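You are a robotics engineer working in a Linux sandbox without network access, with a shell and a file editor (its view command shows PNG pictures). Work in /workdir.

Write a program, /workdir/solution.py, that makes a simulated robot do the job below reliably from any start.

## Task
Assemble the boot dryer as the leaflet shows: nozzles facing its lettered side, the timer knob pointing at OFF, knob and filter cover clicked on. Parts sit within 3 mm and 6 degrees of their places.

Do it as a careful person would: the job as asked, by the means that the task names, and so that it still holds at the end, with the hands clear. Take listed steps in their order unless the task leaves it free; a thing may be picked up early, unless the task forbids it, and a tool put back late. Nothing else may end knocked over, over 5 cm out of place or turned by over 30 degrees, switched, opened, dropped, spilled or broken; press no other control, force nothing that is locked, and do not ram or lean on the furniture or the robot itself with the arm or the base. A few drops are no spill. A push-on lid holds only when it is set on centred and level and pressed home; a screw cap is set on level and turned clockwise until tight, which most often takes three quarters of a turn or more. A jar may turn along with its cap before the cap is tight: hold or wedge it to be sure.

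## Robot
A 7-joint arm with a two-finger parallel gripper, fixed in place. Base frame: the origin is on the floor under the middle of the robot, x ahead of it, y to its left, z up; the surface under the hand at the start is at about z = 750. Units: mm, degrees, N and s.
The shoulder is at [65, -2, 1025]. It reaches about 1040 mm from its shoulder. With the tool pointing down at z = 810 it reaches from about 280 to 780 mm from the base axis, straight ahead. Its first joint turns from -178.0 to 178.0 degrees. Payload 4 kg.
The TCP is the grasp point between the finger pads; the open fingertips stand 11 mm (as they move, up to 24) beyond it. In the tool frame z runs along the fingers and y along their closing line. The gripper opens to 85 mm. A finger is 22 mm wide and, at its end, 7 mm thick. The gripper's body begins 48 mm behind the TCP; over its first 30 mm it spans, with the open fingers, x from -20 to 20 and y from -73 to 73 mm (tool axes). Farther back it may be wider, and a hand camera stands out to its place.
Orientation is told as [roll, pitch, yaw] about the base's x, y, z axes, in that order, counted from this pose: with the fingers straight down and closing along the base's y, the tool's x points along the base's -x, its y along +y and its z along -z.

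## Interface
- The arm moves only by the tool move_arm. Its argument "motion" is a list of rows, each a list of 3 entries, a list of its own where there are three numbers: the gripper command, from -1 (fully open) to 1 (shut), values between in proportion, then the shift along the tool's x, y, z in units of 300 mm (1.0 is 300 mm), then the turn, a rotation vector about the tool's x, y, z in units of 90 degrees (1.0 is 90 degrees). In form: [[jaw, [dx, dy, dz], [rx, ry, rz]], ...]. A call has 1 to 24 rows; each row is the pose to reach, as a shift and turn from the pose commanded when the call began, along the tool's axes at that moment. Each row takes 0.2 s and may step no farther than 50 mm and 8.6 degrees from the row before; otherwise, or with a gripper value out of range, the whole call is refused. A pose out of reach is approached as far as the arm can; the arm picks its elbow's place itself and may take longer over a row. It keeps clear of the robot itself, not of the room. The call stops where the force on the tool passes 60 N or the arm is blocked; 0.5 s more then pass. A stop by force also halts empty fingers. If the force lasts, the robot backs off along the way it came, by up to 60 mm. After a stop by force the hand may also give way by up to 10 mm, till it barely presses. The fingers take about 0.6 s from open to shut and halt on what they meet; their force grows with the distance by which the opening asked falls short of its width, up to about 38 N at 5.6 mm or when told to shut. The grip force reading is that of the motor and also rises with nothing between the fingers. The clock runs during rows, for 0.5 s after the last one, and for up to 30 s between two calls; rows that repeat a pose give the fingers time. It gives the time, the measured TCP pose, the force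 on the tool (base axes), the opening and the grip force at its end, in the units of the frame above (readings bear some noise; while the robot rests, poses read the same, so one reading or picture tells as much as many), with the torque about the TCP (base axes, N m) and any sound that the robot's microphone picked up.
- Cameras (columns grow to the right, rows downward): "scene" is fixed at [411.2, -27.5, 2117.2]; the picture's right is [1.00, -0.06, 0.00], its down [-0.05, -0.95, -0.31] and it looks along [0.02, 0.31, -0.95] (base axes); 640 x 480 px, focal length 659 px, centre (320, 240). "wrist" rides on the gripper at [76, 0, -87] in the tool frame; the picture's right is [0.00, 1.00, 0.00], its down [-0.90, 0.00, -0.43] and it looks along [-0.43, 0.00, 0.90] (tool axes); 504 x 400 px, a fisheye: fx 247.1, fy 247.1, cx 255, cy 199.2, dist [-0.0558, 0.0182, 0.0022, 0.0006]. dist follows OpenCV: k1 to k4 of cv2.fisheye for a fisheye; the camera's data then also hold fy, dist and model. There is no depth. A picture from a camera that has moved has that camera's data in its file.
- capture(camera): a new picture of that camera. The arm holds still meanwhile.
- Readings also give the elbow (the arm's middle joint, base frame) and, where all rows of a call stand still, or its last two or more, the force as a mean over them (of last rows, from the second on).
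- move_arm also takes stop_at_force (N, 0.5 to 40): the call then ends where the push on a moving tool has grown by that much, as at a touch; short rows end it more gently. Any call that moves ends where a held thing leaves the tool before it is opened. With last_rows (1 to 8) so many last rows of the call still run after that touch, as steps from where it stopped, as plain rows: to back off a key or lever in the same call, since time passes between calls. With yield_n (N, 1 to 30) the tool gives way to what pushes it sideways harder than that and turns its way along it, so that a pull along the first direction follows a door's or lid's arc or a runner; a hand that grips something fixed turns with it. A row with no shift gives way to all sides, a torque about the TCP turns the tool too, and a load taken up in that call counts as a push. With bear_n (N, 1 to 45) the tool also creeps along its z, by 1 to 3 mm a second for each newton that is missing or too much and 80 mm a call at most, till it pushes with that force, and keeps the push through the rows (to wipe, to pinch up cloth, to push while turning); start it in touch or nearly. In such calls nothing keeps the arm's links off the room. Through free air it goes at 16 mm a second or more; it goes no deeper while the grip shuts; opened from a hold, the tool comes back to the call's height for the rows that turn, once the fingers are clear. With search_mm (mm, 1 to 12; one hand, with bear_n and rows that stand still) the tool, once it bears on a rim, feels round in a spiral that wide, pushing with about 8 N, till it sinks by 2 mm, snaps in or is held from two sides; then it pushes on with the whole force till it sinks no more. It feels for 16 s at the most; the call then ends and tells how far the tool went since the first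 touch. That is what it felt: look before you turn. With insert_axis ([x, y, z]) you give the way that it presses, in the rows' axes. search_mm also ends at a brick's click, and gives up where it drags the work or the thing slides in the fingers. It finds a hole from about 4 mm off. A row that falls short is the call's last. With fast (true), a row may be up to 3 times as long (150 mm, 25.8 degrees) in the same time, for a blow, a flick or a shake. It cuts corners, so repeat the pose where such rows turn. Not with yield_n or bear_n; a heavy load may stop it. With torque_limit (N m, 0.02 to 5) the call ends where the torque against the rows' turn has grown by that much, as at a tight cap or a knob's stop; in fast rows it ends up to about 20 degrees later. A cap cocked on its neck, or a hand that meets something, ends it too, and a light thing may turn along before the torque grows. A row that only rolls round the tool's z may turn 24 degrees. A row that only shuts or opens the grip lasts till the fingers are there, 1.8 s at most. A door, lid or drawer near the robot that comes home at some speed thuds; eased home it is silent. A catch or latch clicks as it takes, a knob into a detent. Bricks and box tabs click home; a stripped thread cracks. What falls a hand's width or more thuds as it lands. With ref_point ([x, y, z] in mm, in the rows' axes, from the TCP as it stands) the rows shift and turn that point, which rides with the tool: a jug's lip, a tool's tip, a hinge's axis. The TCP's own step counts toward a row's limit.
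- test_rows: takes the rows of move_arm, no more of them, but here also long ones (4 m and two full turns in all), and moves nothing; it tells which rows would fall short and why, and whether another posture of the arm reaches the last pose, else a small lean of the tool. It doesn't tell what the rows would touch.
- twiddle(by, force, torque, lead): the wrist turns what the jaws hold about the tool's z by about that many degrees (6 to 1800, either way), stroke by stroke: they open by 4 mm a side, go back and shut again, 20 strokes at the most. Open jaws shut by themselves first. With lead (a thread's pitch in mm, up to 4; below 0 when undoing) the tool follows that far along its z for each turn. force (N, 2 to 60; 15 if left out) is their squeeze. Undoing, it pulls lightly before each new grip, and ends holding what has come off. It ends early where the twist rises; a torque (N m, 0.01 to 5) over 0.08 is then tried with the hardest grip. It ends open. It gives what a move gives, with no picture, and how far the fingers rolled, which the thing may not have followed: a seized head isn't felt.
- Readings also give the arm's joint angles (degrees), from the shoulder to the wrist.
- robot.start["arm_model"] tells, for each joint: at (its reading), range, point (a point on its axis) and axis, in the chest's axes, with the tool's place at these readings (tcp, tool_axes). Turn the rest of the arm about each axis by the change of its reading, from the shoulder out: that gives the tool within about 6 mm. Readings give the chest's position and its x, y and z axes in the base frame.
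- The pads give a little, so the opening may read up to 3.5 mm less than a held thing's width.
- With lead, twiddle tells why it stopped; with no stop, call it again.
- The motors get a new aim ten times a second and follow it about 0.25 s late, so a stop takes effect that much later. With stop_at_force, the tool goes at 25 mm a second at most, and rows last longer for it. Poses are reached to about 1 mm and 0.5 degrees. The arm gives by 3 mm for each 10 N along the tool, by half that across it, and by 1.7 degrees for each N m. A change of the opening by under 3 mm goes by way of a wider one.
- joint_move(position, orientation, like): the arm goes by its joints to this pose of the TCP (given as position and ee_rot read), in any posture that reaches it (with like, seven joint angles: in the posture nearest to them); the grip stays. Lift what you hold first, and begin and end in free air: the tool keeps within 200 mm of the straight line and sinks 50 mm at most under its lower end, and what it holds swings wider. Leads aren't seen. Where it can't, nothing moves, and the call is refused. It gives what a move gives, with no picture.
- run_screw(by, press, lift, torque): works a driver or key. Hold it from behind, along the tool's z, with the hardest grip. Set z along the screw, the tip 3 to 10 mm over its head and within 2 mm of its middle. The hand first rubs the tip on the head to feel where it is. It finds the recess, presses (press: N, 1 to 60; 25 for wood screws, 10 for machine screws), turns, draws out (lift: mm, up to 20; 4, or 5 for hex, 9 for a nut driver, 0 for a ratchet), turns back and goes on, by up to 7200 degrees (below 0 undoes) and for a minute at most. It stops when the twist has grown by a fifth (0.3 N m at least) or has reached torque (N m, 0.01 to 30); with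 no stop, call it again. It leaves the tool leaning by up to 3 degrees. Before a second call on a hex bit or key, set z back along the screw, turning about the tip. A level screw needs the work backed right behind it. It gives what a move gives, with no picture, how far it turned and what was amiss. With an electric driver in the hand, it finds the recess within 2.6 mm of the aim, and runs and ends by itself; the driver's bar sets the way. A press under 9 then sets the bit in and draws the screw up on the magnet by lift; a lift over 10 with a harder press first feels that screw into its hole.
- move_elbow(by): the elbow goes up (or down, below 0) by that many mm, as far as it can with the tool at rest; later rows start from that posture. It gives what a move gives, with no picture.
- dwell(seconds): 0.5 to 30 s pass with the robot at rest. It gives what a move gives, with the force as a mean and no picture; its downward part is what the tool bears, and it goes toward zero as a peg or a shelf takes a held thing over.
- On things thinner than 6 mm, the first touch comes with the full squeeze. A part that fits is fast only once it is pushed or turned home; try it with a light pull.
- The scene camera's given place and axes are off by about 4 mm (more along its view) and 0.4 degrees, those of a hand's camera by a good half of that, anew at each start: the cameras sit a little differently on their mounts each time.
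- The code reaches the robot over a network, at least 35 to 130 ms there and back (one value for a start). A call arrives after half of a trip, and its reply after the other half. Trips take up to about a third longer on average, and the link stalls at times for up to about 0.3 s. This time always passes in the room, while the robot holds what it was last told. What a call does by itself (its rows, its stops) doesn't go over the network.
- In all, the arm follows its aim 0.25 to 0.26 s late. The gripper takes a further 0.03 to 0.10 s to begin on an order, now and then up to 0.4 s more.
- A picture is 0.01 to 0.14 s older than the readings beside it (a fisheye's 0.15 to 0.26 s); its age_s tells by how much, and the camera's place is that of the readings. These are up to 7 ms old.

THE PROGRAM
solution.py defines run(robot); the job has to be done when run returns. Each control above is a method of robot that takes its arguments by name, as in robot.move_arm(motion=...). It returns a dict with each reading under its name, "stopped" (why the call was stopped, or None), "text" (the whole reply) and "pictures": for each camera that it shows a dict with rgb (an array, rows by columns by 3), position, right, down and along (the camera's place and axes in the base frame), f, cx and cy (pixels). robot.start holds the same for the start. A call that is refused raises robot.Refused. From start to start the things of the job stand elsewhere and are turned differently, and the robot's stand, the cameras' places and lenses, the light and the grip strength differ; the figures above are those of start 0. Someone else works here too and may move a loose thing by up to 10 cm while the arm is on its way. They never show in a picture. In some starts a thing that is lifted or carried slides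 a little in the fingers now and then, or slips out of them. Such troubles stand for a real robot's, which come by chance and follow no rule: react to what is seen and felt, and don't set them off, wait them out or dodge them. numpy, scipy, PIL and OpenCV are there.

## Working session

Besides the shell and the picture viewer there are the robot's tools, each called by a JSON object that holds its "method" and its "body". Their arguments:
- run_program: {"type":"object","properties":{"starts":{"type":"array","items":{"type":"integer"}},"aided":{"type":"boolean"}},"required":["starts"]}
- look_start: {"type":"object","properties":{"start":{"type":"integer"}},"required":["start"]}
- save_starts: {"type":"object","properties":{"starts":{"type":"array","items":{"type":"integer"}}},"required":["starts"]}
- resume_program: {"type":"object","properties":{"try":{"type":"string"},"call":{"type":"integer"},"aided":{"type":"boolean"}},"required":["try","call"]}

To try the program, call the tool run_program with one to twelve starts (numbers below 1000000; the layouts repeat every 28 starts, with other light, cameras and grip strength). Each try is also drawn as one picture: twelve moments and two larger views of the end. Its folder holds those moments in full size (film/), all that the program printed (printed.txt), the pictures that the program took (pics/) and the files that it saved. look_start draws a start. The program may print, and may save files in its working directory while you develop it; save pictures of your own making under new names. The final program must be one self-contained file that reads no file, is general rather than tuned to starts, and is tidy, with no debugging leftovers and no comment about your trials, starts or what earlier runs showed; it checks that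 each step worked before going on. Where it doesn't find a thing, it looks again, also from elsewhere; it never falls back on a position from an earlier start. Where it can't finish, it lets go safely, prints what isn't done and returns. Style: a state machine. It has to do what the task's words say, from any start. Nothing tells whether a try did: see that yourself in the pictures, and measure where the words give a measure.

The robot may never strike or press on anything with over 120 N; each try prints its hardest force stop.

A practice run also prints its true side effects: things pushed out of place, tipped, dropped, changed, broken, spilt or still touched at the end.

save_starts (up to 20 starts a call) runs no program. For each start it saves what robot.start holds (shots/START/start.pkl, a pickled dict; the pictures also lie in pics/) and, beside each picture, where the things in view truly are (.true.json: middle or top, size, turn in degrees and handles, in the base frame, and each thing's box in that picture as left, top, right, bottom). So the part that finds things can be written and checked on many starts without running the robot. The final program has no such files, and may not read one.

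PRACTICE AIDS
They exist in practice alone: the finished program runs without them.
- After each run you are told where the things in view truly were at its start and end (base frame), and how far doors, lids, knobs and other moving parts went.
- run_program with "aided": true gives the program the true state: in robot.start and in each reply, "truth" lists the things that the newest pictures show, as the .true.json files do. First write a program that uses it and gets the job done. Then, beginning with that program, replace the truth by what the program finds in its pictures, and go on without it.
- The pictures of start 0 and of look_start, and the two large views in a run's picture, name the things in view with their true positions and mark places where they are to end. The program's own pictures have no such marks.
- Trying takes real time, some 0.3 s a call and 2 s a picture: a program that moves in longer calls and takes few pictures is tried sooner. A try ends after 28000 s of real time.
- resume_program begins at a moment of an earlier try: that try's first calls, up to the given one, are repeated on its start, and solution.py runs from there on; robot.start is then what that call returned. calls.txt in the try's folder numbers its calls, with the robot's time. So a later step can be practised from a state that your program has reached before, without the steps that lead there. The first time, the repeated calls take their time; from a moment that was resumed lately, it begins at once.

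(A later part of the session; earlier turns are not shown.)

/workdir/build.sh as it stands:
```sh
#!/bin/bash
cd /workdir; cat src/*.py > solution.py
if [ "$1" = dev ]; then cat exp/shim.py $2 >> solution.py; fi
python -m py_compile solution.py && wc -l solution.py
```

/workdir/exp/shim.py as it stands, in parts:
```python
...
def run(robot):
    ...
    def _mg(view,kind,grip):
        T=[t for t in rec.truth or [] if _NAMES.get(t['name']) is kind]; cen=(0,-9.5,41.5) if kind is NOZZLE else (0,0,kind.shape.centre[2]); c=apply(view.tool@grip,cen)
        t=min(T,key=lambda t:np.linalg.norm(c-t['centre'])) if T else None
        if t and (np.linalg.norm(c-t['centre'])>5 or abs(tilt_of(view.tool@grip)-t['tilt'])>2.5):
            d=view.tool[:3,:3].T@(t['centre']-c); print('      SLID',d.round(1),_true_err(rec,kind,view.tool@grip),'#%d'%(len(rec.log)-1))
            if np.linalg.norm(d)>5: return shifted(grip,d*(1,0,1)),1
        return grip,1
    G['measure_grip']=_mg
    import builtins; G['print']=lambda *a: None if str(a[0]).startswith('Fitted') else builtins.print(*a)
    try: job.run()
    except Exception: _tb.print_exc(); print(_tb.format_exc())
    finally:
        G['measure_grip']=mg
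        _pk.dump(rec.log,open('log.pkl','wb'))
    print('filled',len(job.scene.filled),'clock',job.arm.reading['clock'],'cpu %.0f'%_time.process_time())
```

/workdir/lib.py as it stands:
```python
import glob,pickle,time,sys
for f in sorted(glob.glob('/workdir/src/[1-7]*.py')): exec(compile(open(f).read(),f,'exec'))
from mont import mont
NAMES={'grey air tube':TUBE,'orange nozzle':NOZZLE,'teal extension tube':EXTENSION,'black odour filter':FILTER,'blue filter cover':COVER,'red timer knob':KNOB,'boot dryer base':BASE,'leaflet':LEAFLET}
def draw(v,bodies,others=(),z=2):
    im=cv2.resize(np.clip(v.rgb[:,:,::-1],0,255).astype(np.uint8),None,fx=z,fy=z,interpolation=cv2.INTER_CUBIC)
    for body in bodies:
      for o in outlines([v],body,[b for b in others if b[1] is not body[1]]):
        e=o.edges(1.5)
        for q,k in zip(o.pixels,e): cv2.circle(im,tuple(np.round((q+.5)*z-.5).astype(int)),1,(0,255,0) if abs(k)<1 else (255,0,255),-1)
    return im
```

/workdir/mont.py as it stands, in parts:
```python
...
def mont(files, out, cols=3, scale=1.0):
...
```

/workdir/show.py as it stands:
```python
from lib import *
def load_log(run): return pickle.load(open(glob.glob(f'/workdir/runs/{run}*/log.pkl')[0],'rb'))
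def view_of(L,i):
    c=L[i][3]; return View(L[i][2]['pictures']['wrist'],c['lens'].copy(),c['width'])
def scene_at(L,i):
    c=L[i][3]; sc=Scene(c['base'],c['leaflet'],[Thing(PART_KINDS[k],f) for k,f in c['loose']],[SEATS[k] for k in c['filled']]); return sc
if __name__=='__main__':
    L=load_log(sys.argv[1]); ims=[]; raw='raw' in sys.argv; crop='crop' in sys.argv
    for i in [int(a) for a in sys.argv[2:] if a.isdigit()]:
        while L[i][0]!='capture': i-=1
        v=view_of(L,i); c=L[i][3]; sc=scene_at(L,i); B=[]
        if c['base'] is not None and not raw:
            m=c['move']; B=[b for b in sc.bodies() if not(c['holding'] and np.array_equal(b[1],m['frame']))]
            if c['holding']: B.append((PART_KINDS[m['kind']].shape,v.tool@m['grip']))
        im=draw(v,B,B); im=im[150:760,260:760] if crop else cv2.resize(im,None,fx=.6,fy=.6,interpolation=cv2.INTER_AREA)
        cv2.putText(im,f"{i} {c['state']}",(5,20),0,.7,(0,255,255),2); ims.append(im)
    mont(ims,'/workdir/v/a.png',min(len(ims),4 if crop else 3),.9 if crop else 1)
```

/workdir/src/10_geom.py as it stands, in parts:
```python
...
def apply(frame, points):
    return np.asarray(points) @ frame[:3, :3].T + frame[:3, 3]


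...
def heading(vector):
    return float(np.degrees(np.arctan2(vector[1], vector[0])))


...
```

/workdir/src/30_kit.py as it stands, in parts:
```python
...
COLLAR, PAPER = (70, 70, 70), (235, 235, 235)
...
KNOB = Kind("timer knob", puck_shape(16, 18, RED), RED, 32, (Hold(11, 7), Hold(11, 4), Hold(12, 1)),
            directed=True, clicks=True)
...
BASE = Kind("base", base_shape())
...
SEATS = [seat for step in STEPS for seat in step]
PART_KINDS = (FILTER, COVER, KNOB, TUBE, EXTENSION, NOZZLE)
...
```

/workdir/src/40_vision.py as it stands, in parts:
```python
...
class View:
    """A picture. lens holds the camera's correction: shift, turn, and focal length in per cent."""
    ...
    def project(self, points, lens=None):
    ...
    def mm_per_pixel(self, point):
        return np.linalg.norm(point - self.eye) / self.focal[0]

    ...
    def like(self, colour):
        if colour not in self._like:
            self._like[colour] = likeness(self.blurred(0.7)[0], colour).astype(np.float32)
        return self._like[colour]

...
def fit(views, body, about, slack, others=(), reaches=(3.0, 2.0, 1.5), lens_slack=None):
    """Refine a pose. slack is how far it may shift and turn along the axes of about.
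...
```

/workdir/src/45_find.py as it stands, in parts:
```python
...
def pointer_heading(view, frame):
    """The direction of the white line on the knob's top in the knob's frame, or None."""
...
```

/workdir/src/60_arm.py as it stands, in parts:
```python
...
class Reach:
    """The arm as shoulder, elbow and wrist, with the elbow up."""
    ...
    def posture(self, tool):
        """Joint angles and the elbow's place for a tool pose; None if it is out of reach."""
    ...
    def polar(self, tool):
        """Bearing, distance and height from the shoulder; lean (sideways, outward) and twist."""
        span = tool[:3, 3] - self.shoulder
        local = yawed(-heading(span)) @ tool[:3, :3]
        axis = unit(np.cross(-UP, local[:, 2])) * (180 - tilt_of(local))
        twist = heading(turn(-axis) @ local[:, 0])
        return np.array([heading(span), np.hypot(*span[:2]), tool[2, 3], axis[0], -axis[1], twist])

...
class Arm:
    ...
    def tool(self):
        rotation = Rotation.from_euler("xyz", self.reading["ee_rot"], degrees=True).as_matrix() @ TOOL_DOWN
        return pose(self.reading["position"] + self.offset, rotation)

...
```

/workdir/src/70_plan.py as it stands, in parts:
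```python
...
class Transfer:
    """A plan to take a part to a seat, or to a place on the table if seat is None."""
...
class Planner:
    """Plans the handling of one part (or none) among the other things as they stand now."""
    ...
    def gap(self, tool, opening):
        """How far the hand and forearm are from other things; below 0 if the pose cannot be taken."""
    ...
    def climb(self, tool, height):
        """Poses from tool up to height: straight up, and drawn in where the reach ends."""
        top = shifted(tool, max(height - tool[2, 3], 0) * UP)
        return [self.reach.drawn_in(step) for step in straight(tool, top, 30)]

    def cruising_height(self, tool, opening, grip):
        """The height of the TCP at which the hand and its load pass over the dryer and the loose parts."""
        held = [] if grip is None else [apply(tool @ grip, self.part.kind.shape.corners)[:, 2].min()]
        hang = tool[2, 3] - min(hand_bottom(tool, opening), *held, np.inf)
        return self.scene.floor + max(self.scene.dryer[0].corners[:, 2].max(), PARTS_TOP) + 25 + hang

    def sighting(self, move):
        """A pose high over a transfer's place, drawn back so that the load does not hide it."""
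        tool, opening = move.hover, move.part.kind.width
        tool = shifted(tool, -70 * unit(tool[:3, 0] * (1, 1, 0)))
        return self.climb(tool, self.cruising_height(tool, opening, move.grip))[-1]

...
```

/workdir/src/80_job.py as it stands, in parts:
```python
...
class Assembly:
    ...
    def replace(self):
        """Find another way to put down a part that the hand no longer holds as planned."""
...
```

View /workdir/runs/015_start2/film.png

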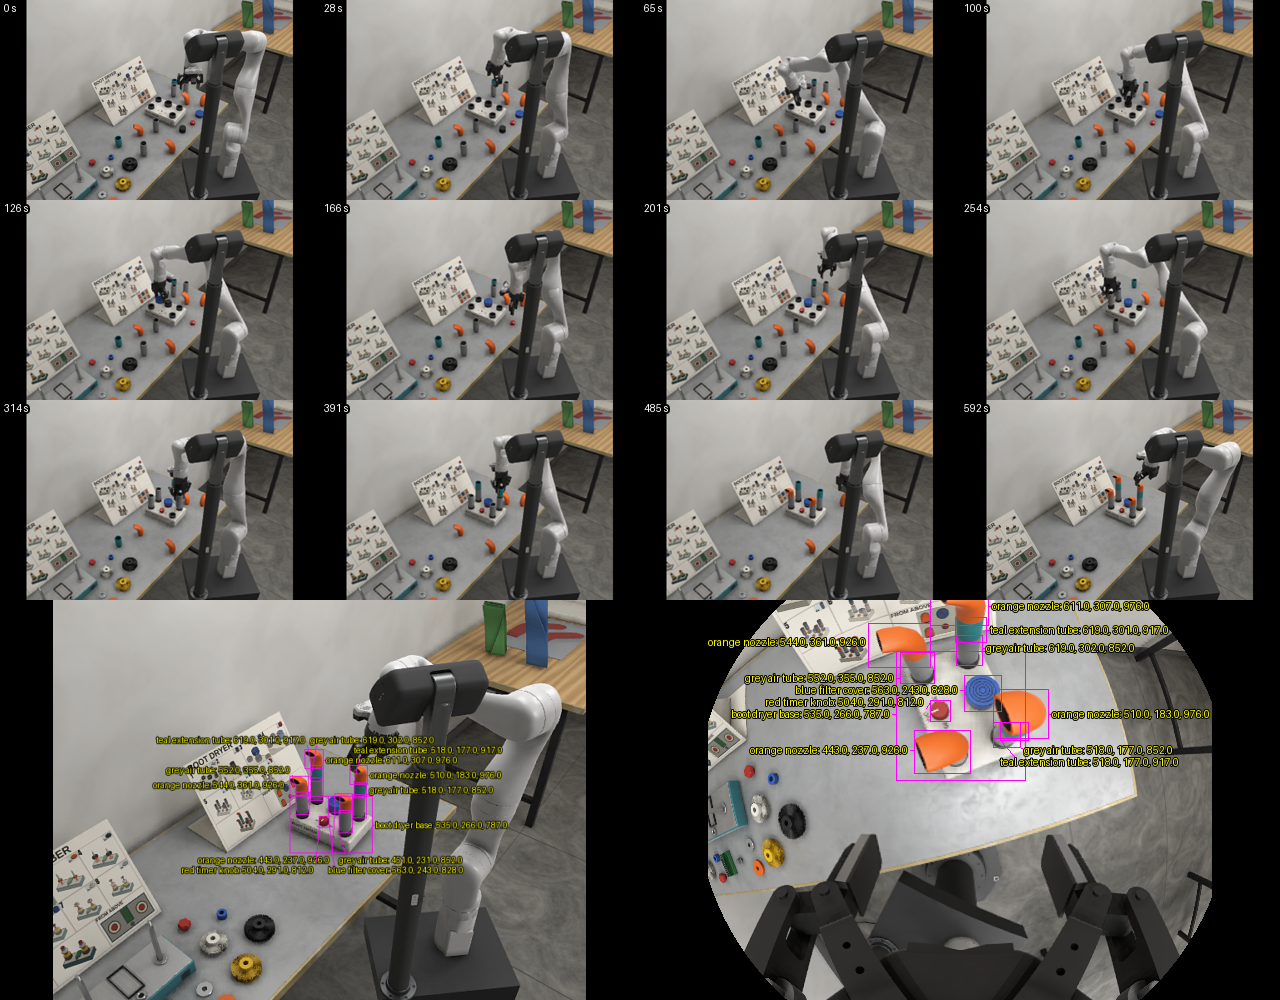

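```bash
cd /workdir && python - <<'E'
s=open('exp/shim.py').read()
s=s.replace("import builtins; G['print']=lambda *a: None if str(a[0]).startswith('Fitted') else builtins.print(*a)","import builtins; out=open('details.txt','w'); G['print']=lambda *a: None if str(a[0]).startswith('Fitted') else builtins.print(*a,file=out,flush=True)")
s=s.replace("    print('filled'","    G['print']=builtins.print\n    print('filled'")
s=s.replace("_tb.print_exc(); print(_tb.format_exc())","builtins.print(_tb.format_exc()[-400:]); print(_tb.format_exc())")
open('exp/shim.py','w').write(s)
E
./build.sh dev; ls -la runs/015_start2 | head -20; du -sh runs; df -h /workdir | tail -1
```

```text
1912 solution.py
total 60964
drwxr-xr-x  4 agent agent     4096 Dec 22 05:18 .
drwxr-xr-x 23 agent agent     4096 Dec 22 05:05 ..
-rw-r--r--  1 agent agent     6629 Jan  1  1970 calls.txt
drwxr-xr-x  2 agent agent     4096 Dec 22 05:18 film
-rw-r--r--  1 agent agent  1422170 Jan  1  1970 film.png
-rw-r--r--  1 agent agent 60867626 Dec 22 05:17 log.pkl
drwxr-xr-x  2 agent agent    12288 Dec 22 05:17 pics
-rw-r--r--  1 agent agent     2075 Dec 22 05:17 printed.txt
-rw-r--r--  1 agent agent    90623 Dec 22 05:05 solution.py
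463M	runs
/dev/vda        252G  1.9G   80G   3% /
```

{"method": "run_program", "body": {"starts": [1,3,4,5,6,7], "aided": true}}

```text
start 1: the program ran to its end; ended at 552 s after 315 calls; force stops 0; side effects: none; picture: runs/016_start1/film.png
truly, at the start (base frame, mm): boot dryer base middle [354.0, 497.0, 787.0], turned 4.0 degrees; grey air tube middle [121.0, 526.0, 798.0], turned 2.0 degrees; orange nozzle middle [164.0, 429.0, 792.0], turned -40.0 degrees; grey air tube middle [557.0, 606.0, 798.0], turned 93.0 degrees; orange nozzle middle [497.0, 327.0, 792.0], turned -28.0 degrees; grey air tube middle [70.0, 381.0, 798.0], turned -1.0 degrees; teal extension tube middle [-14.0, 623.0, 783.0], turned -142.0 degrees; orange nozzle middle [57.0, 452.0, 792.0], turned 107.0 degrees; grey air tube middle [588.0, 464.0, 798.0], turned -134.0 degrees; teal extension tube middle [629.0, 336.0, 783.0], turned 17.0 degrees; orange nozzle middle [621.0, 563.0, 792.0], turned 171.0 degrees; black odour filter middle [247.0, 351.0, 767.0], turned 10.0 degrees; blue filter cover middle [416.0, 338.0, 762.0], turned -171.0 degrees; red timer knob middle [313.0, 321.0, 759.0], turned -63.0 degrees; black brush middle [-105.0, 410.0, 766.0], turned -23.0 degrees
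truly, at the end (base frame, mm): boot dryer base middle [354.0, 497.0, 787.0], turned 4.0 degrees; grey air tube middle [272.0, 535.0, 852.0], turned -26.0 degrees; orange nozzle middle [272.0, 526.0, 976.0], turned 4.0 degrees; grey air tube middle [431.0, 545.0, 852.0], turned 112.0 degrees; orange nozzle middle [437.0, 449.0, 926.0], turned 4.0 degrees; grey air tube middle [278.0, 449.0, 852.0], turned -27.0 degrees; teal extension tube middle [272.0, 535.0, 917.0], turned -170.0 degrees; orange nozzle middle [433.0, 535.0, 976.0], turned 4.0 degrees; grey air tube middle [437.0, 459.0, 852.0], turned -130.0 degrees; teal extension tube middle [431.0, 545.0, 917.0], turned 35.0 degrees; orange nozzle middle [278.0, 438.0, 926.0], turned 4.0 degrees; blue filter cover middle [352.0, 533.0, 828.0], turned -108.0 degrees; red timer knob middle [357.0, 457.0, 812.0], turned 4.0 degrees
filled 13 clock 551.8 cpu 33

start 3: the program ran to its end; ended at 557 s after 316 calls; force stops 0; side effects: none; picture: runs/016_start3/film.png
truly, at the start (base frame, mm): boot dryer base middle [287.0, 516.0, 787.0], turned -46.0 degrees; grey air tube middle [221.0, 782.0, 798.0], turned -65.0 degrees; orange nozzle middle [43.0, 592.0, 792.0], turned -164.0 degrees; grey air tube middle [502.0, 438.0, 798.0], turned -16.0 degrees; orange nozzle middle [423.0, 382.0, 792.0], turned 175.0 degrees; grey air tube middle [202.0, 660.0, 798.0], turned 151.0 degrees; teal extension tube middle [348.0, 649.0, 783.0], turned -96.0 degrees; orange nozzle middle [141.0, 692.0, 792.0], turned -32.0 degrees; grey air tube middle [546.0, 361.0, 798.0], turned 2.0 degrees; teal extension tube middle [35.0, 493.0, 783.0], turned -44.0 degrees; orange nozzle middle [363.0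, 199.0, 792.0], turned -12.0 degrees; black odour filter middle [111.0, 555.0, 767.0], turned -45.0 degrees; blue filter cover middle [270.0, 333.0, 762.0], turned 139.0 degrees; red timer knob middle [135.0, 469.0, 759.0], turned 16.0 degrees
truly, at the end (base frame, mm): boot dryer base middle [287.0, 515.0, 787.0], turned -46.0 degrees; grey air tube middle [262.0, 603.0, 852.0], turned -66.0 degrees; orange nozzle middle [304.0, 421.0, 926.0], turned -46.0 degrees; grey air tube middle [201.0, 543.0, 852.0], turned -1.0 degrees; orange nozzle middle [256.0, 595.0, 976.0], turned -45.0 degrees; grey air tube middle [373.0, 488.0, 852.0], turned 90.0 degrees; teal extension tube middle [263.0, 603.0, 917.0], turned -82.0 degrees; orange nozzle middle [193.0, 536.0, 926.0], turned -46.0 degrees; grey air tube middle [311.0, 428.0, 852.0], turned 31.0 degrees; teal extension tube middle [373.0, 489.0, 917.0], turned -30.0 degrees; orange nozzle middle [366.0, 481.0, 976.0], turned -46.0 degrees; blue filter cover middle [313.0, 540.0, 828.0], turned 108.0 degrees; red timer knob middle [258.0, 488.0, 812.0], turned -46.0 degrees
filled 13 clock 557.0 cpu 34

start 4: the program ran to its end; ended at 699 s after 374 calls; force stops 0; side effects: none; picture: runs/016_start4/film.png
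truly, at the start (base frame, mm): boot dryer base middle [454.0, 473.0, 787.0], turned -45.0 degrees; grey air tube middle [461.0, 646.0, 798.0], turned -45.0 degrees; orange nozzle middle [194.0, 452.0, 792.0], turned -14.0 degrees; grey air tube middle [365.0, 235.0, 798.0], turned -86.0 degrees; orange nozzle middle [475.0, 198.0, 792.0], turned 134.0 degrees; grey air tube middle [312.0, 713.0, 798.0], turned 87.0 degrees; teal extension tube middle [89.0, 535.0, 783.0], turned -59.0 degrees; orange nozzle middle [197.0, 587.0, 792.0], turned 54.0 degrees; grey air tube middle [683.0, 313.0, 798.0], turned -100.0 degrees; teal extension tube middle [310.0, 552.0, 783.0], turned -128.0 degrees; orange nozzle middle [569.0, 314.0, 792.0], turned -56.0 degrees; black odour filter middle [279.0, 392.0, 767.0], turned -48.0 degrees; blue filter cover middle [384.0, 354.0, 762.0], turned -169.0 degrees; red timer knob middle [326.0, 297.0, 759.0], turned 58.0 degrees
truly, at the end (base frame, mm): boot dryer base middle [454.0, 473.0, 787.0], turned -45.0 degrees; grey air tube middle [428.0, 560.0, 852.0], turned -45.0 degrees; orange nozzle middle [421.0, 554.0, 976.0], turned -45.0 degrees; grey air tube middle [480.0, 386.0, 852.0], turned -87.0 degrees; orange nozzle middle [533.0, 440.0, 976.0], turned -45.0 degrees; grey air tube middle [540.0, 447.0, 852.0], turned 57.0 degrees; teal extension tube middle [540.0, 447.0, 917.0], turned -104.0 degrees; orange nozzle middle [361.0, 492.0, 926.0], turned -45.0 degrees; grey air tube middle [367.0, 499.0, 852.0], turned -71.0 degrees; teal extension tube middle [428.0, 560.0, 917.0], turned 66.0 degrees; orange nozzle middle [473.0, 379.0, 926.0], turned -45.0 degrees; blue filter cover middle [479.0, 498.0, 828.0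], turned 175.0 degrees; red timer knob middle [425.0, 445.0, 812.0], turned -43.0 degrees
filled 13 clock 698.8 cpu 47

start 5: the program ran to its end; ended at 586 s after 312 calls; force stops 0; side effects: none; picture: runs/016_start5/film.png
truly, at the start (base frame, mm): boot dryer base middle [432.0, 488.0, 787.0], turned -49.0 degrees; grey air tube middle [328.0, 634.0, 798.0], turned -63.0 degrees; orange nozzle middle [147.0, 414.0, 792.0], turned 21.0 degrees; grey air tube middle [598.0, 294.0, 798.0], turned -143.0 degrees; orange nozzle middle [473.0, 129.0, 792.0], turned 38.0 degrees; grey air tube middle [83.0, 536.0, 798.0], turned 114.0 degrees; teal extension tube middle [197.0, 346.0, 783.0], turned 56.0 degrees; orange nozzle middle [157.0, 578.0, 792.0], turned -165.0 degrees; grey air tube middle [545.0, 97.0, 798.0], turned -124.0 degrees; teal extension tube middle [499.0, 235.0, 783.0], turned -88.0 degrees; orange nozzle middle [602.0, 204.0, 792.0], turned 141.0 degrees; black odour filter middle [332.0, 343.0, 767.0], turned -32.0 degrees; blue filter cover middle [271.0, 293.0, 762.0], turned -21.0 degrees; red timer knob middle [350.0, 268.0, 759.0], turned -128.0 degrees
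truly, at the end (base frame, mm): boot dryer base middle [432.0, 488.0, 787.0], turned -49.0 degrees; grey air tube middle [413.0, 577.0, 852.0], turned -67.0 degrees; orange nozzle middle [509.0, 449.0, 976.0], turned -50.0 degrees; grey air tube middle [517.0, 455.0, 852.0], turned -133.0 degrees; orange nozzle middle [406.0, 571.0, 976.0], turned -50.0 degrees; grey air tube middle [348.0, 521.0, 852.0], turned 80.0 degrees; teal extension tube middle [517.0, 455.0, 917.0], turned 6.0 degrees; orange nozzle middle [341.0, 515.0, 926.0], turned -49.0 degrees; grey air tube middle [451.0, 400.0, 852.0], turned -98.0 degrees; teal extension tube middle [413.0, 577.0, 917.0], turned -63.0 degrees; orange nozzle middle [443.0, 393.0, 926.0], turned -50.0 degrees; blue filter cover middle [460.0, 512.0, 828.0], turned -10.0 degrees; red timer knob middle [402.0, 462.0, 812.0], turned -50.0 degrees
filled 13 clock 586.4 cpu 33

start 6: the program ran to its end; ended at 562 s after 310 calls; force stops 0; side effects: none; picture: runs/016_start6/film.png
truly, at the start (base frame, mm): boot dryer base middle [365.0, 488.0, 787.0], turned -47.0 degrees; grey air tube middle [123.0, 766.0, 798.0], turned -31.0 degrees; orange nozzle middle [153.0, 475.0, 792.0], turned -81.0 degrees; grey air tube middle [594.0, 344.0, 798.0], turned 48.0 degrees; orange nozzle middle [418.0, 208.0, 792.0], turned 37.0 degrees; grey air tube middle [390.0, 638.0, 798.0], turned 90.0 degrees; teal extension tube middle [126.0, 665.0, 783.0], turned 83.0 degrees; orange nozzle middle [225.0, 677.0, 792.0], turned 97.0 degrees; grey air tube middle [552.0, 475.0, 798.0], turned -131.0 degrees; teal extension tube middle [451.0, 318.0, 783.0], turned -138.0 degrees; orange nozzle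 middle [532.0, 209.0, 792.0], turned 130.0 degrees; black odour filter middle [188.0, 573.0, 767.0], turned -68.0 degrees; blue filter cover middle [260.0, 319.0, 762.0], turned -179.0 degrees; red timer knob middle [242.0, 428.0, 759.0], turned -68.0 degrees; black brush middle [4.0, 718.0, 766.0], turned -68.0 degrees
truly, at the end (base frame, mm): boot dryer base middle [365.0, 488.0, 787.0], turned -47.0 degrees; grey air tube middle [342.0, 576.0, 852.0], turned -64.0 degrees; orange nozzle middle [335.0, 569.0, 976.0], turned -47.0 degrees; grey air tube middle [388.0, 400.0, 852.0], turned 75.0 degrees; orange nozzle middle [444.0, 453.0, 976.0], turned -47.0 degrees; grey air tube middle [451.0, 459.0, 852.0], turned 118.0 degrees; teal extension tube middle [342.0, 576.0, 917.0], turned 50.0 degrees; orange nozzle middle [272.0, 510.0, 926.0], turned -46.0 degrees; grey air tube middle [279.0, 517.0, 852.0], turned -102.0 degrees; teal extension tube middle [451.0, 459.0, 917.0], turned -170.0 degrees; orange nozzle middle [381.0, 394.0, 926.0], turned -47.0 degrees; blue filter cover middle [391.0, 513.0, 828.0], turned 150.0 degrees; red timer knob middle [335.0, 461.0, 812.0], turned -47.0 degrees
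filled 13 clock 562.0 cpu 34

start 7: the program ran to its end; ended at 549 s after 302 calls; force stops 0; side effects: none; picture: runs/016_start7/film.png
truly, at the start (base frame, mm): boot dryer base middle [401.0, 593.0, 787.0], turned -58.0 degrees; grey air tube middle [115.0, 602.0, 798.0], turned -83.0 degrees; orange nozzle middle [208.0, 549.0, 792.0], turned -29.0 degrees; grey air tube middle [600.0, 413.0, 798.0], turned -56.0 degrees; orange nozzle middle [492.0, 349.0, 792.0], turned 70.0 degrees; grey air tube middle [311.0, 412.0, 798.0], turned -21.0 degrees; teal extension tube middle [248.0, 679.0, 783.0], turned -146.0 degrees; orange nozzle middle [154.0, 672.0, 792.0], turned -62.0 degrees; grey air tube middle [523.0, 466.0, 798.0], turned -117.0 degrees; teal extension tube middle [702.0, 378.0, 783.0], turned -97.0 degrees; orange nozzle middle [516.0, 221.0, 792.0], turned -76.0 degrees; black odour filter middle [276.0, 498.0, 767.0], turned -14.0 degrees; blue filter cover middle [356.0, 322.0, 762.0], turned 125.0 degrees; red timer knob middle [357.0, 451.0, 759.0], turned 130.0 degrees
truly, at the end (base frame, mm): boot dryer base middle [401.0, 593.0, 787.0], turned -58.0 degrees; grey air tube middle [322.0, 639.0, 852.0], turned -107.0 degrees; orange nozzle middle [398.0, 498.0, 926.0], turned -58.0 degrees; grey air tube middle [395.0, 684.0, 852.0], turned -10.0 degrees; orange nozzle middle [399.0, 339.0, 792.0], turned 68.0 degrees; grey air tube middle [407.0, 503.0, 852.0], turned -21.0 degrees; teal extension tube middle [479.0, 548.0, 917.0], turned -99.0 degrees; orange nozzle middle [314.0, 634.0, 926.0], turned -58.0 degrees; grey air tube middle [479.0, 548.0, 852.0], turned -115.0 degrees; teal extension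 tube middle [395.0, 683.0, 917.0], turned -65.0 degrees; orange nozzle middle [516.0, 221.0, 792.0], turned -76.0 degrees; blue filter cover middle [431.0, 612.0, 828.0], turned 82.0 degrees; red timer knob middle [367.0, 572.0, 812.0], turned -58.0 degrees
filled 11 clock 548.8 cpu 31
```

```bash
cd /workdir; for d in runs/01[6-9]_* runs/02[0-9]_*; do echo "== $d"; grep -v -E "^   plan .* tilt 0 -> \(|touch \[.* -?[0-2]\.[0-9 ]?\]$" $d/details.txt | cut -c1-200 | head -40; done
```

```text
== runs/016_start1
   lens [ 0.11  1.85 -1.68 -0.29  0.22  0.25  0.26] base [353.6 497.6 748.5] 3.7 leaflet True parts 13 spots 343 clutter 1803
    survey -> CHOOSE 14s cpu #32
      #67 lower  s5 Fz1 stop 15: touch [-0.6  1.   8.3]
      #68 lower  b8 Fz1 went: [0.7, -0.9, -7.6] heard: snap stop 4: sank [-0.1  0.2  0.4]
      #91 lower  s5 Fz0 stop 10: touch [0.6 0.8 9.3]
      #92 lower  b8 Fz1 went: [-1.2, -2.6, -11.5] heard: snap stop 4: sank [-0.2 -2.  -2.2]
The boot dryer is assembled.
    review -> WITHDRAW 2s cpu #314
== runs/016_start3
   lens [ 2.91  2.22 -4.06  0.1  -0.1  -0.15  0.52] base [286.2 514.9 747.5] -46.0 leaflet True parts 13 spots 260 clutter 7829
    survey -> CHOOSE 15s cpu #32
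      #67 lower  s5 Fz0 stop 17: touch [ 0.4 -0.   9.1]
      #68 lower  b8 Fz2 went: [-0.7, 1.5, -7.4] heard: snap stop 4: sank [-0.4  1.2  1.5]
      SLID [ 3.2 -1.1 -4.8] err [-3.4 -0.1 -4.8] yaw 0 tilt 0.1/0 #87
      #174 lower  s5 Fz0 stop 7: touch [ 1.7 -0.2 17.2]
      #175 lower  b8 Fz1 went: [-2.0, -1.5, -15.8] stop 4: sank [-0.5 -1.2  1.4]
The boot dryer is assembled.
    review -> WITHDRAW 2s cpu #315
== runs/016_start4
   lens [ 1.71  0.49  0.7  -0.05  0.1  -0.09  0.32] base [453.7 474.  748.8] -45.1 leaflet True parts 13 spots 305 clutter 3348
    survey -> CHOOSE 16s cpu #34
      #71 lower  s10 Fz9 heard: snap [-0.4  0.1  0.9]
Setback: the timer knob is not between the fingers.
    search -> CHOOSE 1s cpu #96
      #115 lower  s5 Fz1 stop 11: touch [0.3 1.  9.9]
      #116 lower  b8 Fz0 went: [-2.0, 0.5, -11.2] heard: snap stop 4: sank [-1.5  1.5 -1.6]
Setback: the timer knob is turned by 14 degrees.
    turn -> RELEASE 0s cpu #128
      #138 carry  Fz-1 stop 7: the held thing left the tool 
Setback: the air tube slipped out of the fingers.
    search -> CHOOSE 6s cpu #151
The boot dryer is assembled.
    review -> WITHDRAW 2s cpu #373
== runs/016_start5
   lens [ 1.27 -0.26  0.21 -0.34  0.08  0.03 -0.  ] base [433.5 488.7 749.2] -49.4 leaflet True parts 13 spots 415 clutter 4065
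    survey -> CHOOSE 15s cpu #33
      #66 lower  s5 Fz0 stop 16: touch [ 0.6 -0.4  8.6]
      #67 lower  b8 Fz-0 went: [-1.0, 0.0, -8.3] heard: snap stop 4: sank [-0.3 -0.   0.2]
      #89 lower  s5 Fz1 stop 11: touch [0.5 0.8 9.4]
      #90 lower  b8 Fz0 went: [-0.7, -2.7, -11.3] heard: snap stop 4: sank [-0.3 -1.6 -2.1]
The boot dryer is assembled.
    review -> WITHDRAW 2s cpu #311
== runs/016_start6
   lens [-0.32  2.    0.34 -0.07  0.01 -0.25 -0.13] base [365.9 488.3 749.1] -47.0 leaflet True parts 13 spots 289 clutter 3583
    survey -> CHOOSE 15s cpu #33
      #89 lower  s5 Fz1 stop 10: touch [ 0.3 -0.3  9.2]
      #90 lower  b8 Fz0 went: [-1.7, -0.5, -11.2] heard: snap stop 4: sank [-1.3 -0.6 -2.1]
The boot dryer is assembled.
    review -> WITHDRAW 2s cpu #309
== runs/016_start7
   lens [-1.75  1.96  3.3  -0.12  0.03 -0.14  0.09] base [401.3 592.2 749.4] -58.1 leaflet True parts 13 spots 289 clutter 3451
    survey -> CHOOSE 16s cpu #34
      #72 lower  s5 Fz-0 stop 16: touch [0.8 0.5 8. ]
      #73 lower  b8 Fz2 went: [0.4, -0.8, -5.2] stop 4: sank [1.8 0.  2.3]
      #76 lower  s11 Fz13 heard: snap [ 1.8  0.7 -7.3]
      #101 lower  s12 Fz8 heard: snap [ 0.4 -0.  -1.3]
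      #122 lower  s5 Fz-1 stop 7: touch [ 0.2  0.  15.6]
      #123 lower  b8 Fz9 went: [-2.6, -0.2, -1.0] [-2.2  0.   2. ]
Setback: the way to the place is blocked.
Setback: the way to the place is blocked.
Setback: the way to the place is blocked.
Setback: the way to the place is blocked.
Setback: the way to the place is blocked.
      #286 carry  Fz0 out of reach, approached as far as the arm can: row 1 (row 1: joint 6 at its end (1 is at the shoulder) 
Setback: the way to the place is blocked.
      #287 carry  Fz1 out of reach, approached as far as the arm can: row 1 (row 1: joint 6 at its end (1 is at the shoulder) 
Setback: the way to the place is blocked.
      #288 carry  Fz-0 out of reach, approached as far as the arm can: row 1 (row 1: joint 6 at its end (1 is at the shoulder) 
Setback: the way to the place is blocked.
      #289 carry  Fz1 out of reach, approached as far as the arm can: row 1 (row 1: joint 6 at its end (1 is at the shoulder) 
Setback: the way to the place is blocked.
      #290 carry  Fz-0 out of reach, approached as far as the arm can: row 1 (row 1: joint 6 at its end (1 is at the shoulder) 
Setback: the way to the place is blocked.
      #291 carry  Fz0 out of reach, approached as far as the arm can: row 1 (row 1: joint 6 at its end (1 is at the shoulder) 
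Setback: the way to the place is blocked.
      #292 carry  Fz-1 out of reach, approached as far as the arm can: row 1 (row 1: joint 6 at its end (1 is at the shoulder) 
Setback: the way to the place is blocked.
      #293 carry  Fz0 out of reach, approached as far as the arm can: row 1 (row 1: joint 6 at its end (1 is at the shoulder) 
Setback: the way to the place is blocked.
      #298 give_up  s4 Fz1 stop 7: touch 
Not done: nozzle, nozzle.
    give_up -> WITHDRAW 0s cpu #301
== runs/02[0-9]_*grep: runs/02[0-9]_*/details.txt: No such file or directory
```

```bash
cd /workdir
cat > t8.py <<'E'
from show import *
np.set_printoptions(suppress=True,linewidth=200)
def truth_of(L,name):
    return [t for t in L[0][2]['truth'] if name in t['name']]
for run in sys.argv[2:]:
    L=load_log(run); idx=[i for i,e in enumerate(L) if e[0]=='capture' and e[3]['state']=='survey']
    T=[t for i in idx for t in L[i][2]['truth'] if 'dryer base' in t['name']][0]
    b0=L[idx[-1]][3]['base']; out=run
    for gamma in map(float,sys.argv[1].split(',')):
        lens=np.zeros(7); V=[View(L[i][2]['pictures']['wrist'],lens,L[i][3]['width']) for i in idx]
        for v in V:
            v.like(COLLAR); v._blurred={}; v.rgb=np.float32(100*(v.rgb/100)**gamma)
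        b=fit(V,(BASE.shape,b0),b0,[20,20,10,0,0,10],reaches=(5,3,2,1.5,1.5),lens_slack=[3,3,3,.4,.4,.4,.5])
        out+=' | g%.1f %s lens %s f%.2f'%(gamma,(b[:3,3]-[*T['centre'][:2],750]).round(1),lens[:3].round(1),lens[6])
    print(out,flush=True)
E
OMP_NUM_THREADS=1 python t8.py 1,2.2 015 016_start1 016_start3 016_start4 016_start5 016_start6 016_start7
```

```text
015 | g1.0 [ 0.1  1.  -1.7] lens [0.9 0.6 1.9] f0.06 | g2.2 [ 0.   1.  -1.5] lens [0.8 0.3 2.3] f-0.06
016_start1 | g1.0 [-0.4  0.6 -1.5] lens [ 0.1  1.8 -1.7] f0.26 | g2.2 [-0.4  0.6 -1.1] lens [ 0.2  1.8 -0.4] f-0.12
016_start3 | g1.0 [-0.8 -1.1 -2.5] lens [ 2.9  2.2 -4. ] f0.51 | g2.2 [-0.9 -1.3 -1.8] lens [ 3.   1.8 -2.3] f-0.20
016_start4 | g1.0 [-0.3  1.  -1.2] lens [1.7 0.5 0.7] f0.32 | g2.2 [-0.4  0.9 -0.9] lens [1.7 0.3 2. ] f-0.10
016_start5 | g1.0 [ 1.5  0.7 -0.8] lens [ 1.3 -0.2  0.3] f-0.01 | g2.2 [ 1.5  0.7 -0.6] lens [ 1.4 -0.3  1.1] f-0.20
016_start6 | g1.0 [ 0.8  0.3 -0.9] lens [-0.3  2.   0.3] f-0.13 | g2.2 [ 0.8  0.2 -0.6] lens [-0.4  1.9  0.5] f-0.20
016_start7 | g1.0 [ 0.3 -0.8 -0.6] lens [-1.7  1.9  3.3] f0.09 | g2.2 [ 0.3 -0.8 -0.6] lens [-1.7  1.9  3.9] f0.01
```

```bash
cd /workdir && cat > t9.py <<'E'
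from show import *
np.set_printoptions(suppress=True,linewidth=200,precision=1)
L=load_log('016_start7'); R=Reach(L[0][2])
i=max(i for i,e in enumerate(L) if e[0]=='capture' and e[3]['holding']); c=L[i][3]; sc=scene_at(L,i); m=c['move']; print(i,c['state'])
part=[p for p in sc.loose if np.array_equal(p.frame,m['frame'])][0]
mv=Transfer(part,m['grip'],60,m['goal'],SEATS[m['seat']],0); P=Planner(R,sc,part)
print('pick',R.polar(mv.pick),'hover',R.polar(mv.hover),'sight',R.polar(P.sighting(mv)))
for T in (mv.pick,mv.hover): print('cruise',P.cruising_height(T,40,mv.grip),R.posture(T)[0])
for h in (1085,1135):
    for nm,T in (('up',mv.pick),('down',mv.hover)):
        for t in P.climb(T,h): p=R.posture(t); print(nm,R.polar(t),P.gap(t,40).__round__(1),None if p is None else p[0])
E
python t9.py
```

```text
280 grasp
pick [ 38.3 558.1 819.1  25.7 -16.1 121.5] hover [  64.4  747.7 1048.3  -16.    25.7  -32.6] sight [  67.6  689.8 1060.   -17.4   24.8  -35.7]
cruise 1059.9521449813037 [ 26.7  62.    0.   53.7 -21.4  86.6 138.7]
cruise 1059.9521449813037 [ 72.1  46.7   0.   42.9  20.3  67.5 -44.2]
up [ 38.3 558.1 848.7  25.7 -16.1 121.5] 14.0 [ 26.7  59.9   0.   52.5 -21.4  89.6 137.5]
up [ 38.3 558.1 878.2  25.7 -16.1 121.5] 14.0 [ 26.7  58.1   0.   50.8 -21.4  92.9 136.2]
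up [ 38.3 558.1 907.8  25.7 -16.1 121.5] 14.0 [ 26.7  56.6   0.   48.5 -21.5  96.5 134.8]
up [ 38.3 558.1 937.3  25.7 -16.1 121.5] 14.0 [ 26.7  55.3   0.   45.6 -21.7 100.3 133.2]
up [ 38.3 558.1 966.8  25.7 -16.1 121.5] 14.0 [ 26.7  54.4   0.   42.  -22.1 104.5 131.5]
up [ 38.3 558.1 996.4  25.7 -16.1 121.5] 14.0 [ 26.7  54.    0.   37.5 -22.7 109.  129.6]
up [  38.3  558.1 1025.9   25.7  -16.1  121.5] -1.0 None
up [  38.3  558.1 1055.5   25.7  -16.1  121.5] -1.0 None
up [  38.5  550.6 1085.    25.7  -16.1  121.3] -1.0 None
down [  64.4  747.7 1066.7  -16.    25.7  -32.6] 14.0 [ 72.1  46.8   0.   39.3  19.9  70.7 -43. ]
down [  64.4  747.7 1085.   -16.    25.7  -32.6] 14.0 [ 72.1  47.3   0.   35.1  19.5  74.3 -41.6]
up [ 38.3 558.1 847.9  25.7 -16.1 121.5] 14.0 [ 26.7  60.    0.   52.5 -21.4  89.6 137.5]
up [ 38.3 558.1 876.6  25.7 -16.1 121.5] 14.0 [ 26.7  58.2   0.   50.9 -21.4  92.7 136.2]
up [ 38.3 558.1 905.3  25.7 -16.1 121.5] 14.0 [ 26.7  56.7   0.   48.7 -21.5  96.2 134.9]
up [ 38.3 558.1 934.   25.7 -16.1 121.5] 14.0 [ 26.7  55.4   0.   46.  -21.7  99.9 133.4]
up [ 38.3 558.1 962.7  25.7 -16.1 121.5] 14.0 [ 26.7  54.5   0.   42.6 -22.  103.9 131.8]
up [ 38.3 558.1 991.4  25.7 -16.1 121.5] 14.0 [ 26.7  54.    0.   38.4 -22.5 108.2 129.9]
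up [  38.3  558.1 1020.1   25.7  -16.1  121.5] 14.0 [ 26.7  54.1   0.   33.1 -23.3 113.1 127.7]
up [  38.3  558.1 1048.9   25.7  -16.1  121.5] -1.0 None
up [  38.4  554.2 1077.6   25.7  -16.1  121.4] -1.0 None
up [  38.7  539.6 1106.3   25.8  -15.9  121.1] -1.0 None
up [  39.1  523.4 1135.    25.9  -15.8  120.7] -1.0 None
down [  64.4  747.7 1077.2  -16.    25.7  -32.6] 14.0 [ 72.1  47.    0.   36.9  19.7  72.7 -42.2]
down [  64.4  747.7 1106.1  -16.    25.7  -32.6] 14.0 [ 72.1  48.2   0.   29.3  19.1  78.9 -40. ]
down [  64.4  746.3 1135.   -16.    25.7  -32.6] 14.0 [ 72.1  50.5   0.   19.1  18.8  86.3 -37.4]
```

```bash
cd /workdir && python - <<'E'
from show import *
ims=[]
def crop(v,p,half,gain=1.3):
    q=v.project(np.array(p,float)).round().astype(int); r=int(half/v.mm_per_pixel(np.array(p,float)))+2
    im=np.clip(v.rgb[max(q[1]-r,0):q[1]+r,max(q[0]-r,0):q[0]+r,::-1]*gain,0,255).astype(np.uint8)
    ims.append(cv2.resize(im,(300,300),interpolation=cv2.INTER_CUBIC))
L=load_log('012')
for i,e in enumerate(L):
    if e[0]=='capture' and e[3]['state'] in('approach','search') and i>70:
        T=[t for t in e[2]['truth'] if 'knob' in t['name']]
        if T and len(ims)<4: print(i,T); crop(view_of(L,i),T[0]['centre'],30)
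for run in ('016_start3','016_start7'):
  L=load_log(run)
  for i,e in enumerate(L):
    if e[0]=='capture' and e[3]['state'] in('approach','grasp') and e[3]['move']['kind']<2 and not e[3]['holding']:
        m=e[3]['move']; crop(view_of(L,i),apply(m['frame'],(0,0,15)),42,2.5 if m['kind']==0 else 1.3)
mont(ims,'v/a.png',4,1)
E
```

```text
75 [{'name': 'red timer knob', 'centre': [301.0, 410.0, 759.0], 'size': [32.0, 32.0, 19.0], 'yaw': 44.0, 'tilt': 180, 'foot_top_z': [750.0, 769.0]}]
77 [{'name': 'red timer knob', 'centre': [301.0, 410.0, 759.0], 'size': [32.0, 32.0, 19.0], 'yaw': 44.0, 'tilt': 180, 'foot_top_z': [750.0, 769.0]}]
80 [{'name': 'red timer knob', 'centre': [301.0, 410.0, 759.0], 'size': [32.0, 32.0, 19.0], 'yaw': 44.0, 'tilt': 180, 'foot_top_z': [750.0, 769.0]}]
82 [{'name': 'red timer knob', 'centre': [301.0, 410.0, 759.0], 'size': [32.0, 32.0, 19.0], 'yaw': 44.0, 'tilt': 180, 'foot_top_z': [750.0, 769.0]}]
```

View /workdir/v/a.png

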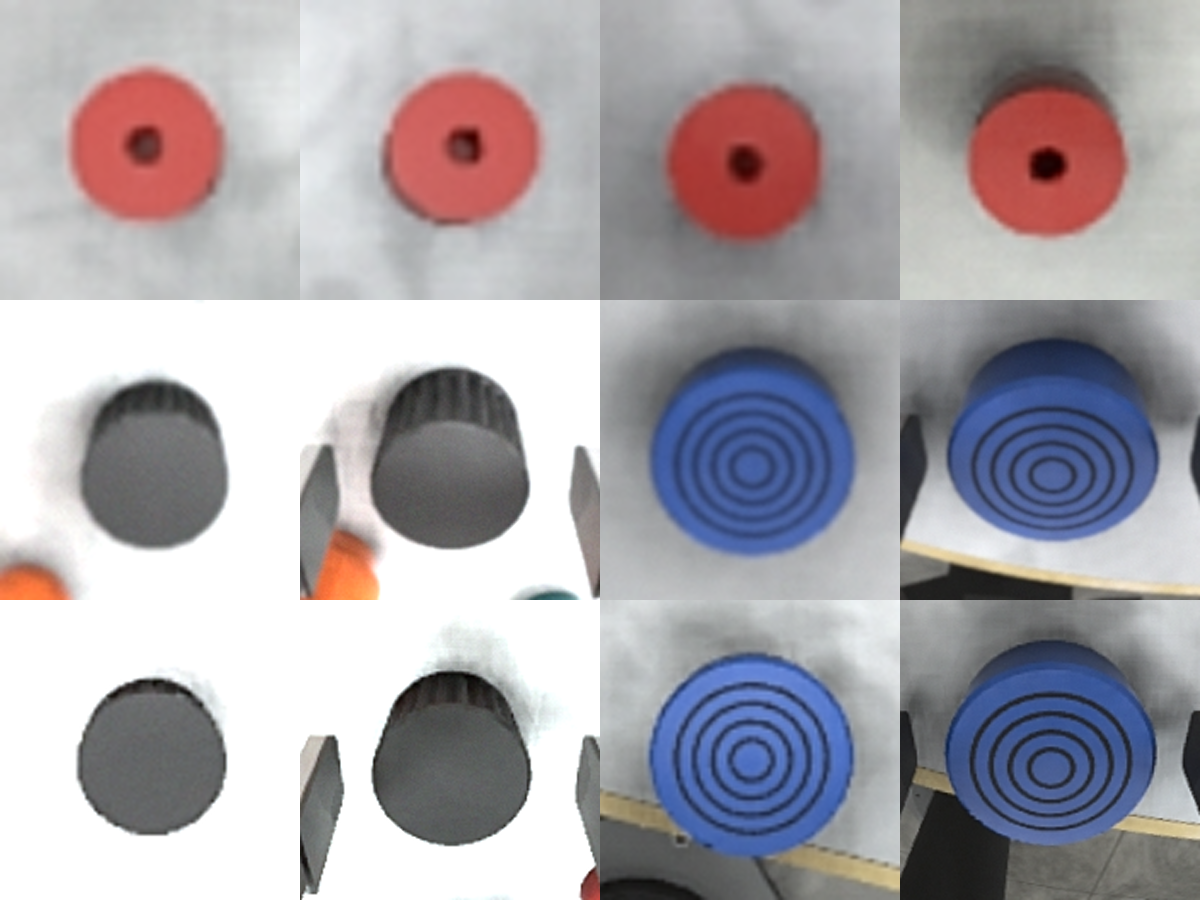

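```bash
cd /workdir && python - <<'E'
from show import *
np.set_printoptions(suppress=True,linewidth=200,precision=1)
L=load_log('016_start4')
for i,e in enumerate(L[:165]):
    if i<74: continue
    c=e[3]
    if e[0]=='capture':
        m=c['move']; k=PART_KINDS[m['kind']]; v=view_of(L,i); f=v.tool@m['grip'] if c['holding'] else m['frame']
        T=[t for t in e[2]['truth'] if NAMES.get(t['name']) is k]; t=min(T,key=lambda t:np.linalg.norm(f[:3,3]-t['centre'])) if T else None
        print(i,c['state'],k.name,apply(f,k.shape.centre),'%.0f'%heading(f[:,0]),t and (t['centre'],t['yaw'],t['tilt']),'ptr',pointer_heading(v,f) if k is KNOB else '')
    elif 132<i<141: print(i,e[0],c['state'],len(e[1].get('motion',[])),e[2]['clock'],e[2]['position'],e[2]['width'],e[2]['gripper_force'],e[2]['stopped'])
E
```

```text
75 inspect filter cover [478.5 499.  827.7] -16 ([479.0, 498.0, 828.0], 175.0, 0) ptr 
79 approach timer knob [326.2 297.7 757.4] 0 ([326.0, 297.0, 759.0], 58.0, 0) ptr -32.7803637962391
82 approach timer knob [325.8 297.  756.8] 57 ([326.0, 297.0, 759.0], 58.0, 0) ptr -89.46929527634703
84 grasp timer knob [326.  297.  756.3] 58 ([392.0, 270.0, 759.0], 60.0, 0) ptr None
88 search timer knob [326.  296.7 755.5] 58 ([392.0, 270.0, 759.0], 60.0, 0) ptr None
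91 search timer knob [326.  296.7 755.5] 58 ([392.0, 270.0, 759.0], 60.0, 0) ptr None
95 search timer knob [326.  296.7 755.5] 58 ([392.0, 270.0, 759.0], 60.0, 0) ptr None
98 approach timer knob [392.6 270.4 757.1] 0 ([392.0, 270.0, 759.0], 60.0, 0) ptr -30.018734484048295
101 approach timer knob [390.9 269.4 756.6] 60 ([392.0, 270.0, 759.0], 60.0, 0) ptr -90.28473033549803
103 grasp timer knob [390.6 269.1 756.1] 60 ([392.0, 270.0, 759.0], 60.0, 0) ptr None
105 grasp timer knob [390.8 268.9 756.7] 60 ([392.0, 270.0, 760.0], 60.0, 0) ptr None
108 carry timer knob [376.4 495.4 883. ] -46 ([378.0, 493.0, 886.0], -32.0, 0) ptr None
111 align timer knob [425.5 446.1 855.3] -45 ([427.0, 443.0, 858.0], -32.0, 0) ptr None
119 inspect timer knob [423.5 447.5 809.2] -45 ([425.0, 445.0, 812.0], -32.0, 0) ptr -75.82321008153954
122 approach timer knob [423.7 447.  808.8] -31 ([425.0, 445.0, 812.0], -32.0, 0) ptr -90.46009685205907
124 grasp timer knob [424.4 444.6 808.3] -32 ([425.0, 445.0, 812.0], -32.0, 0) ptr -89.11269064255296
126 grasp timer knob [424.  444.5 808.7] -32 ([425.0, 445.0, 812.0], -32.0, 0) ptr -89.86268155851302
130 inspect timer knob [423.4 444.4 808.5] -45 ([425.0, 445.0, 812.0], -43.0, 0) ptr -88.2696026981504
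133 approach air tube [461.8 646.6 796.5] 0 ([461.0, 646.0, 798.0], -45.0, 0) ptr 
134 move_arm grasp 10 269.6 [461.2, 643.2, 832.8] 62.0 0.2 None
135 grasp air tube [460.9 646.  796.7] 0 ([461.0, 646.0, 798.0], -45.0, 0) ptr 
136 move_arm grasp 5 271.6 [461.3, 643.2, 832.8] 36.6 26.8 None
137 grasp air tube [461.9 645.5 797.2] -0 ([463.0, 645.0, 798.0], -45.0, 0) ptr 
138 move_arm carry 12 273.7 [450.9, 626.2, 958.5] 0.1 19.6 stopped in row 7: the held thing left the tool; the commanded pose is now the measured one
139 move_arm search 7 276.9 [402.7, 548.2, 952.8] 84.9 0.0 None
140 move_arm search 4 278.3 [401.0, 547.3, 950.6] 84.9 0.0 None
141 search air tube [460.9 646.2 797.2] 0 ([464.0, 646.0, 798.0], -45.0, 0) ptr 
145 search air tube [460.9 646.2 797.2] 0 ([464.0, 646.0, 798.0], -45.0, 0) ptr 
150 search air tube [460.9 646.2 797.2] 0 ([464.0, 646.0, 798.0], -45.0, 0) ptr 
153 approach air tube [463.7 646.6 796.7] 0 ([464.0, 646.0, 798.0], -45.0, 0) ptr 
155 grasp air tube [463.4 645.9 796.9] 0 ([464.0, 646.0, 798.0], -45.0, 0) ptr 
158 grasp air tube [463.5 646.  797.1] -0 ([464.0, 645.0, 798.0], -45.0, 0) ptr 
161 carry air tube [392.7 501.6 921.6] -0 ([394.0, 501.0, 922.0], -45.0, 0) ptr 
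164 align air tube [428.  561.4 899.1] -1 ([429.0, 561.0, 900.0], -46.0, 0) ptr 
```

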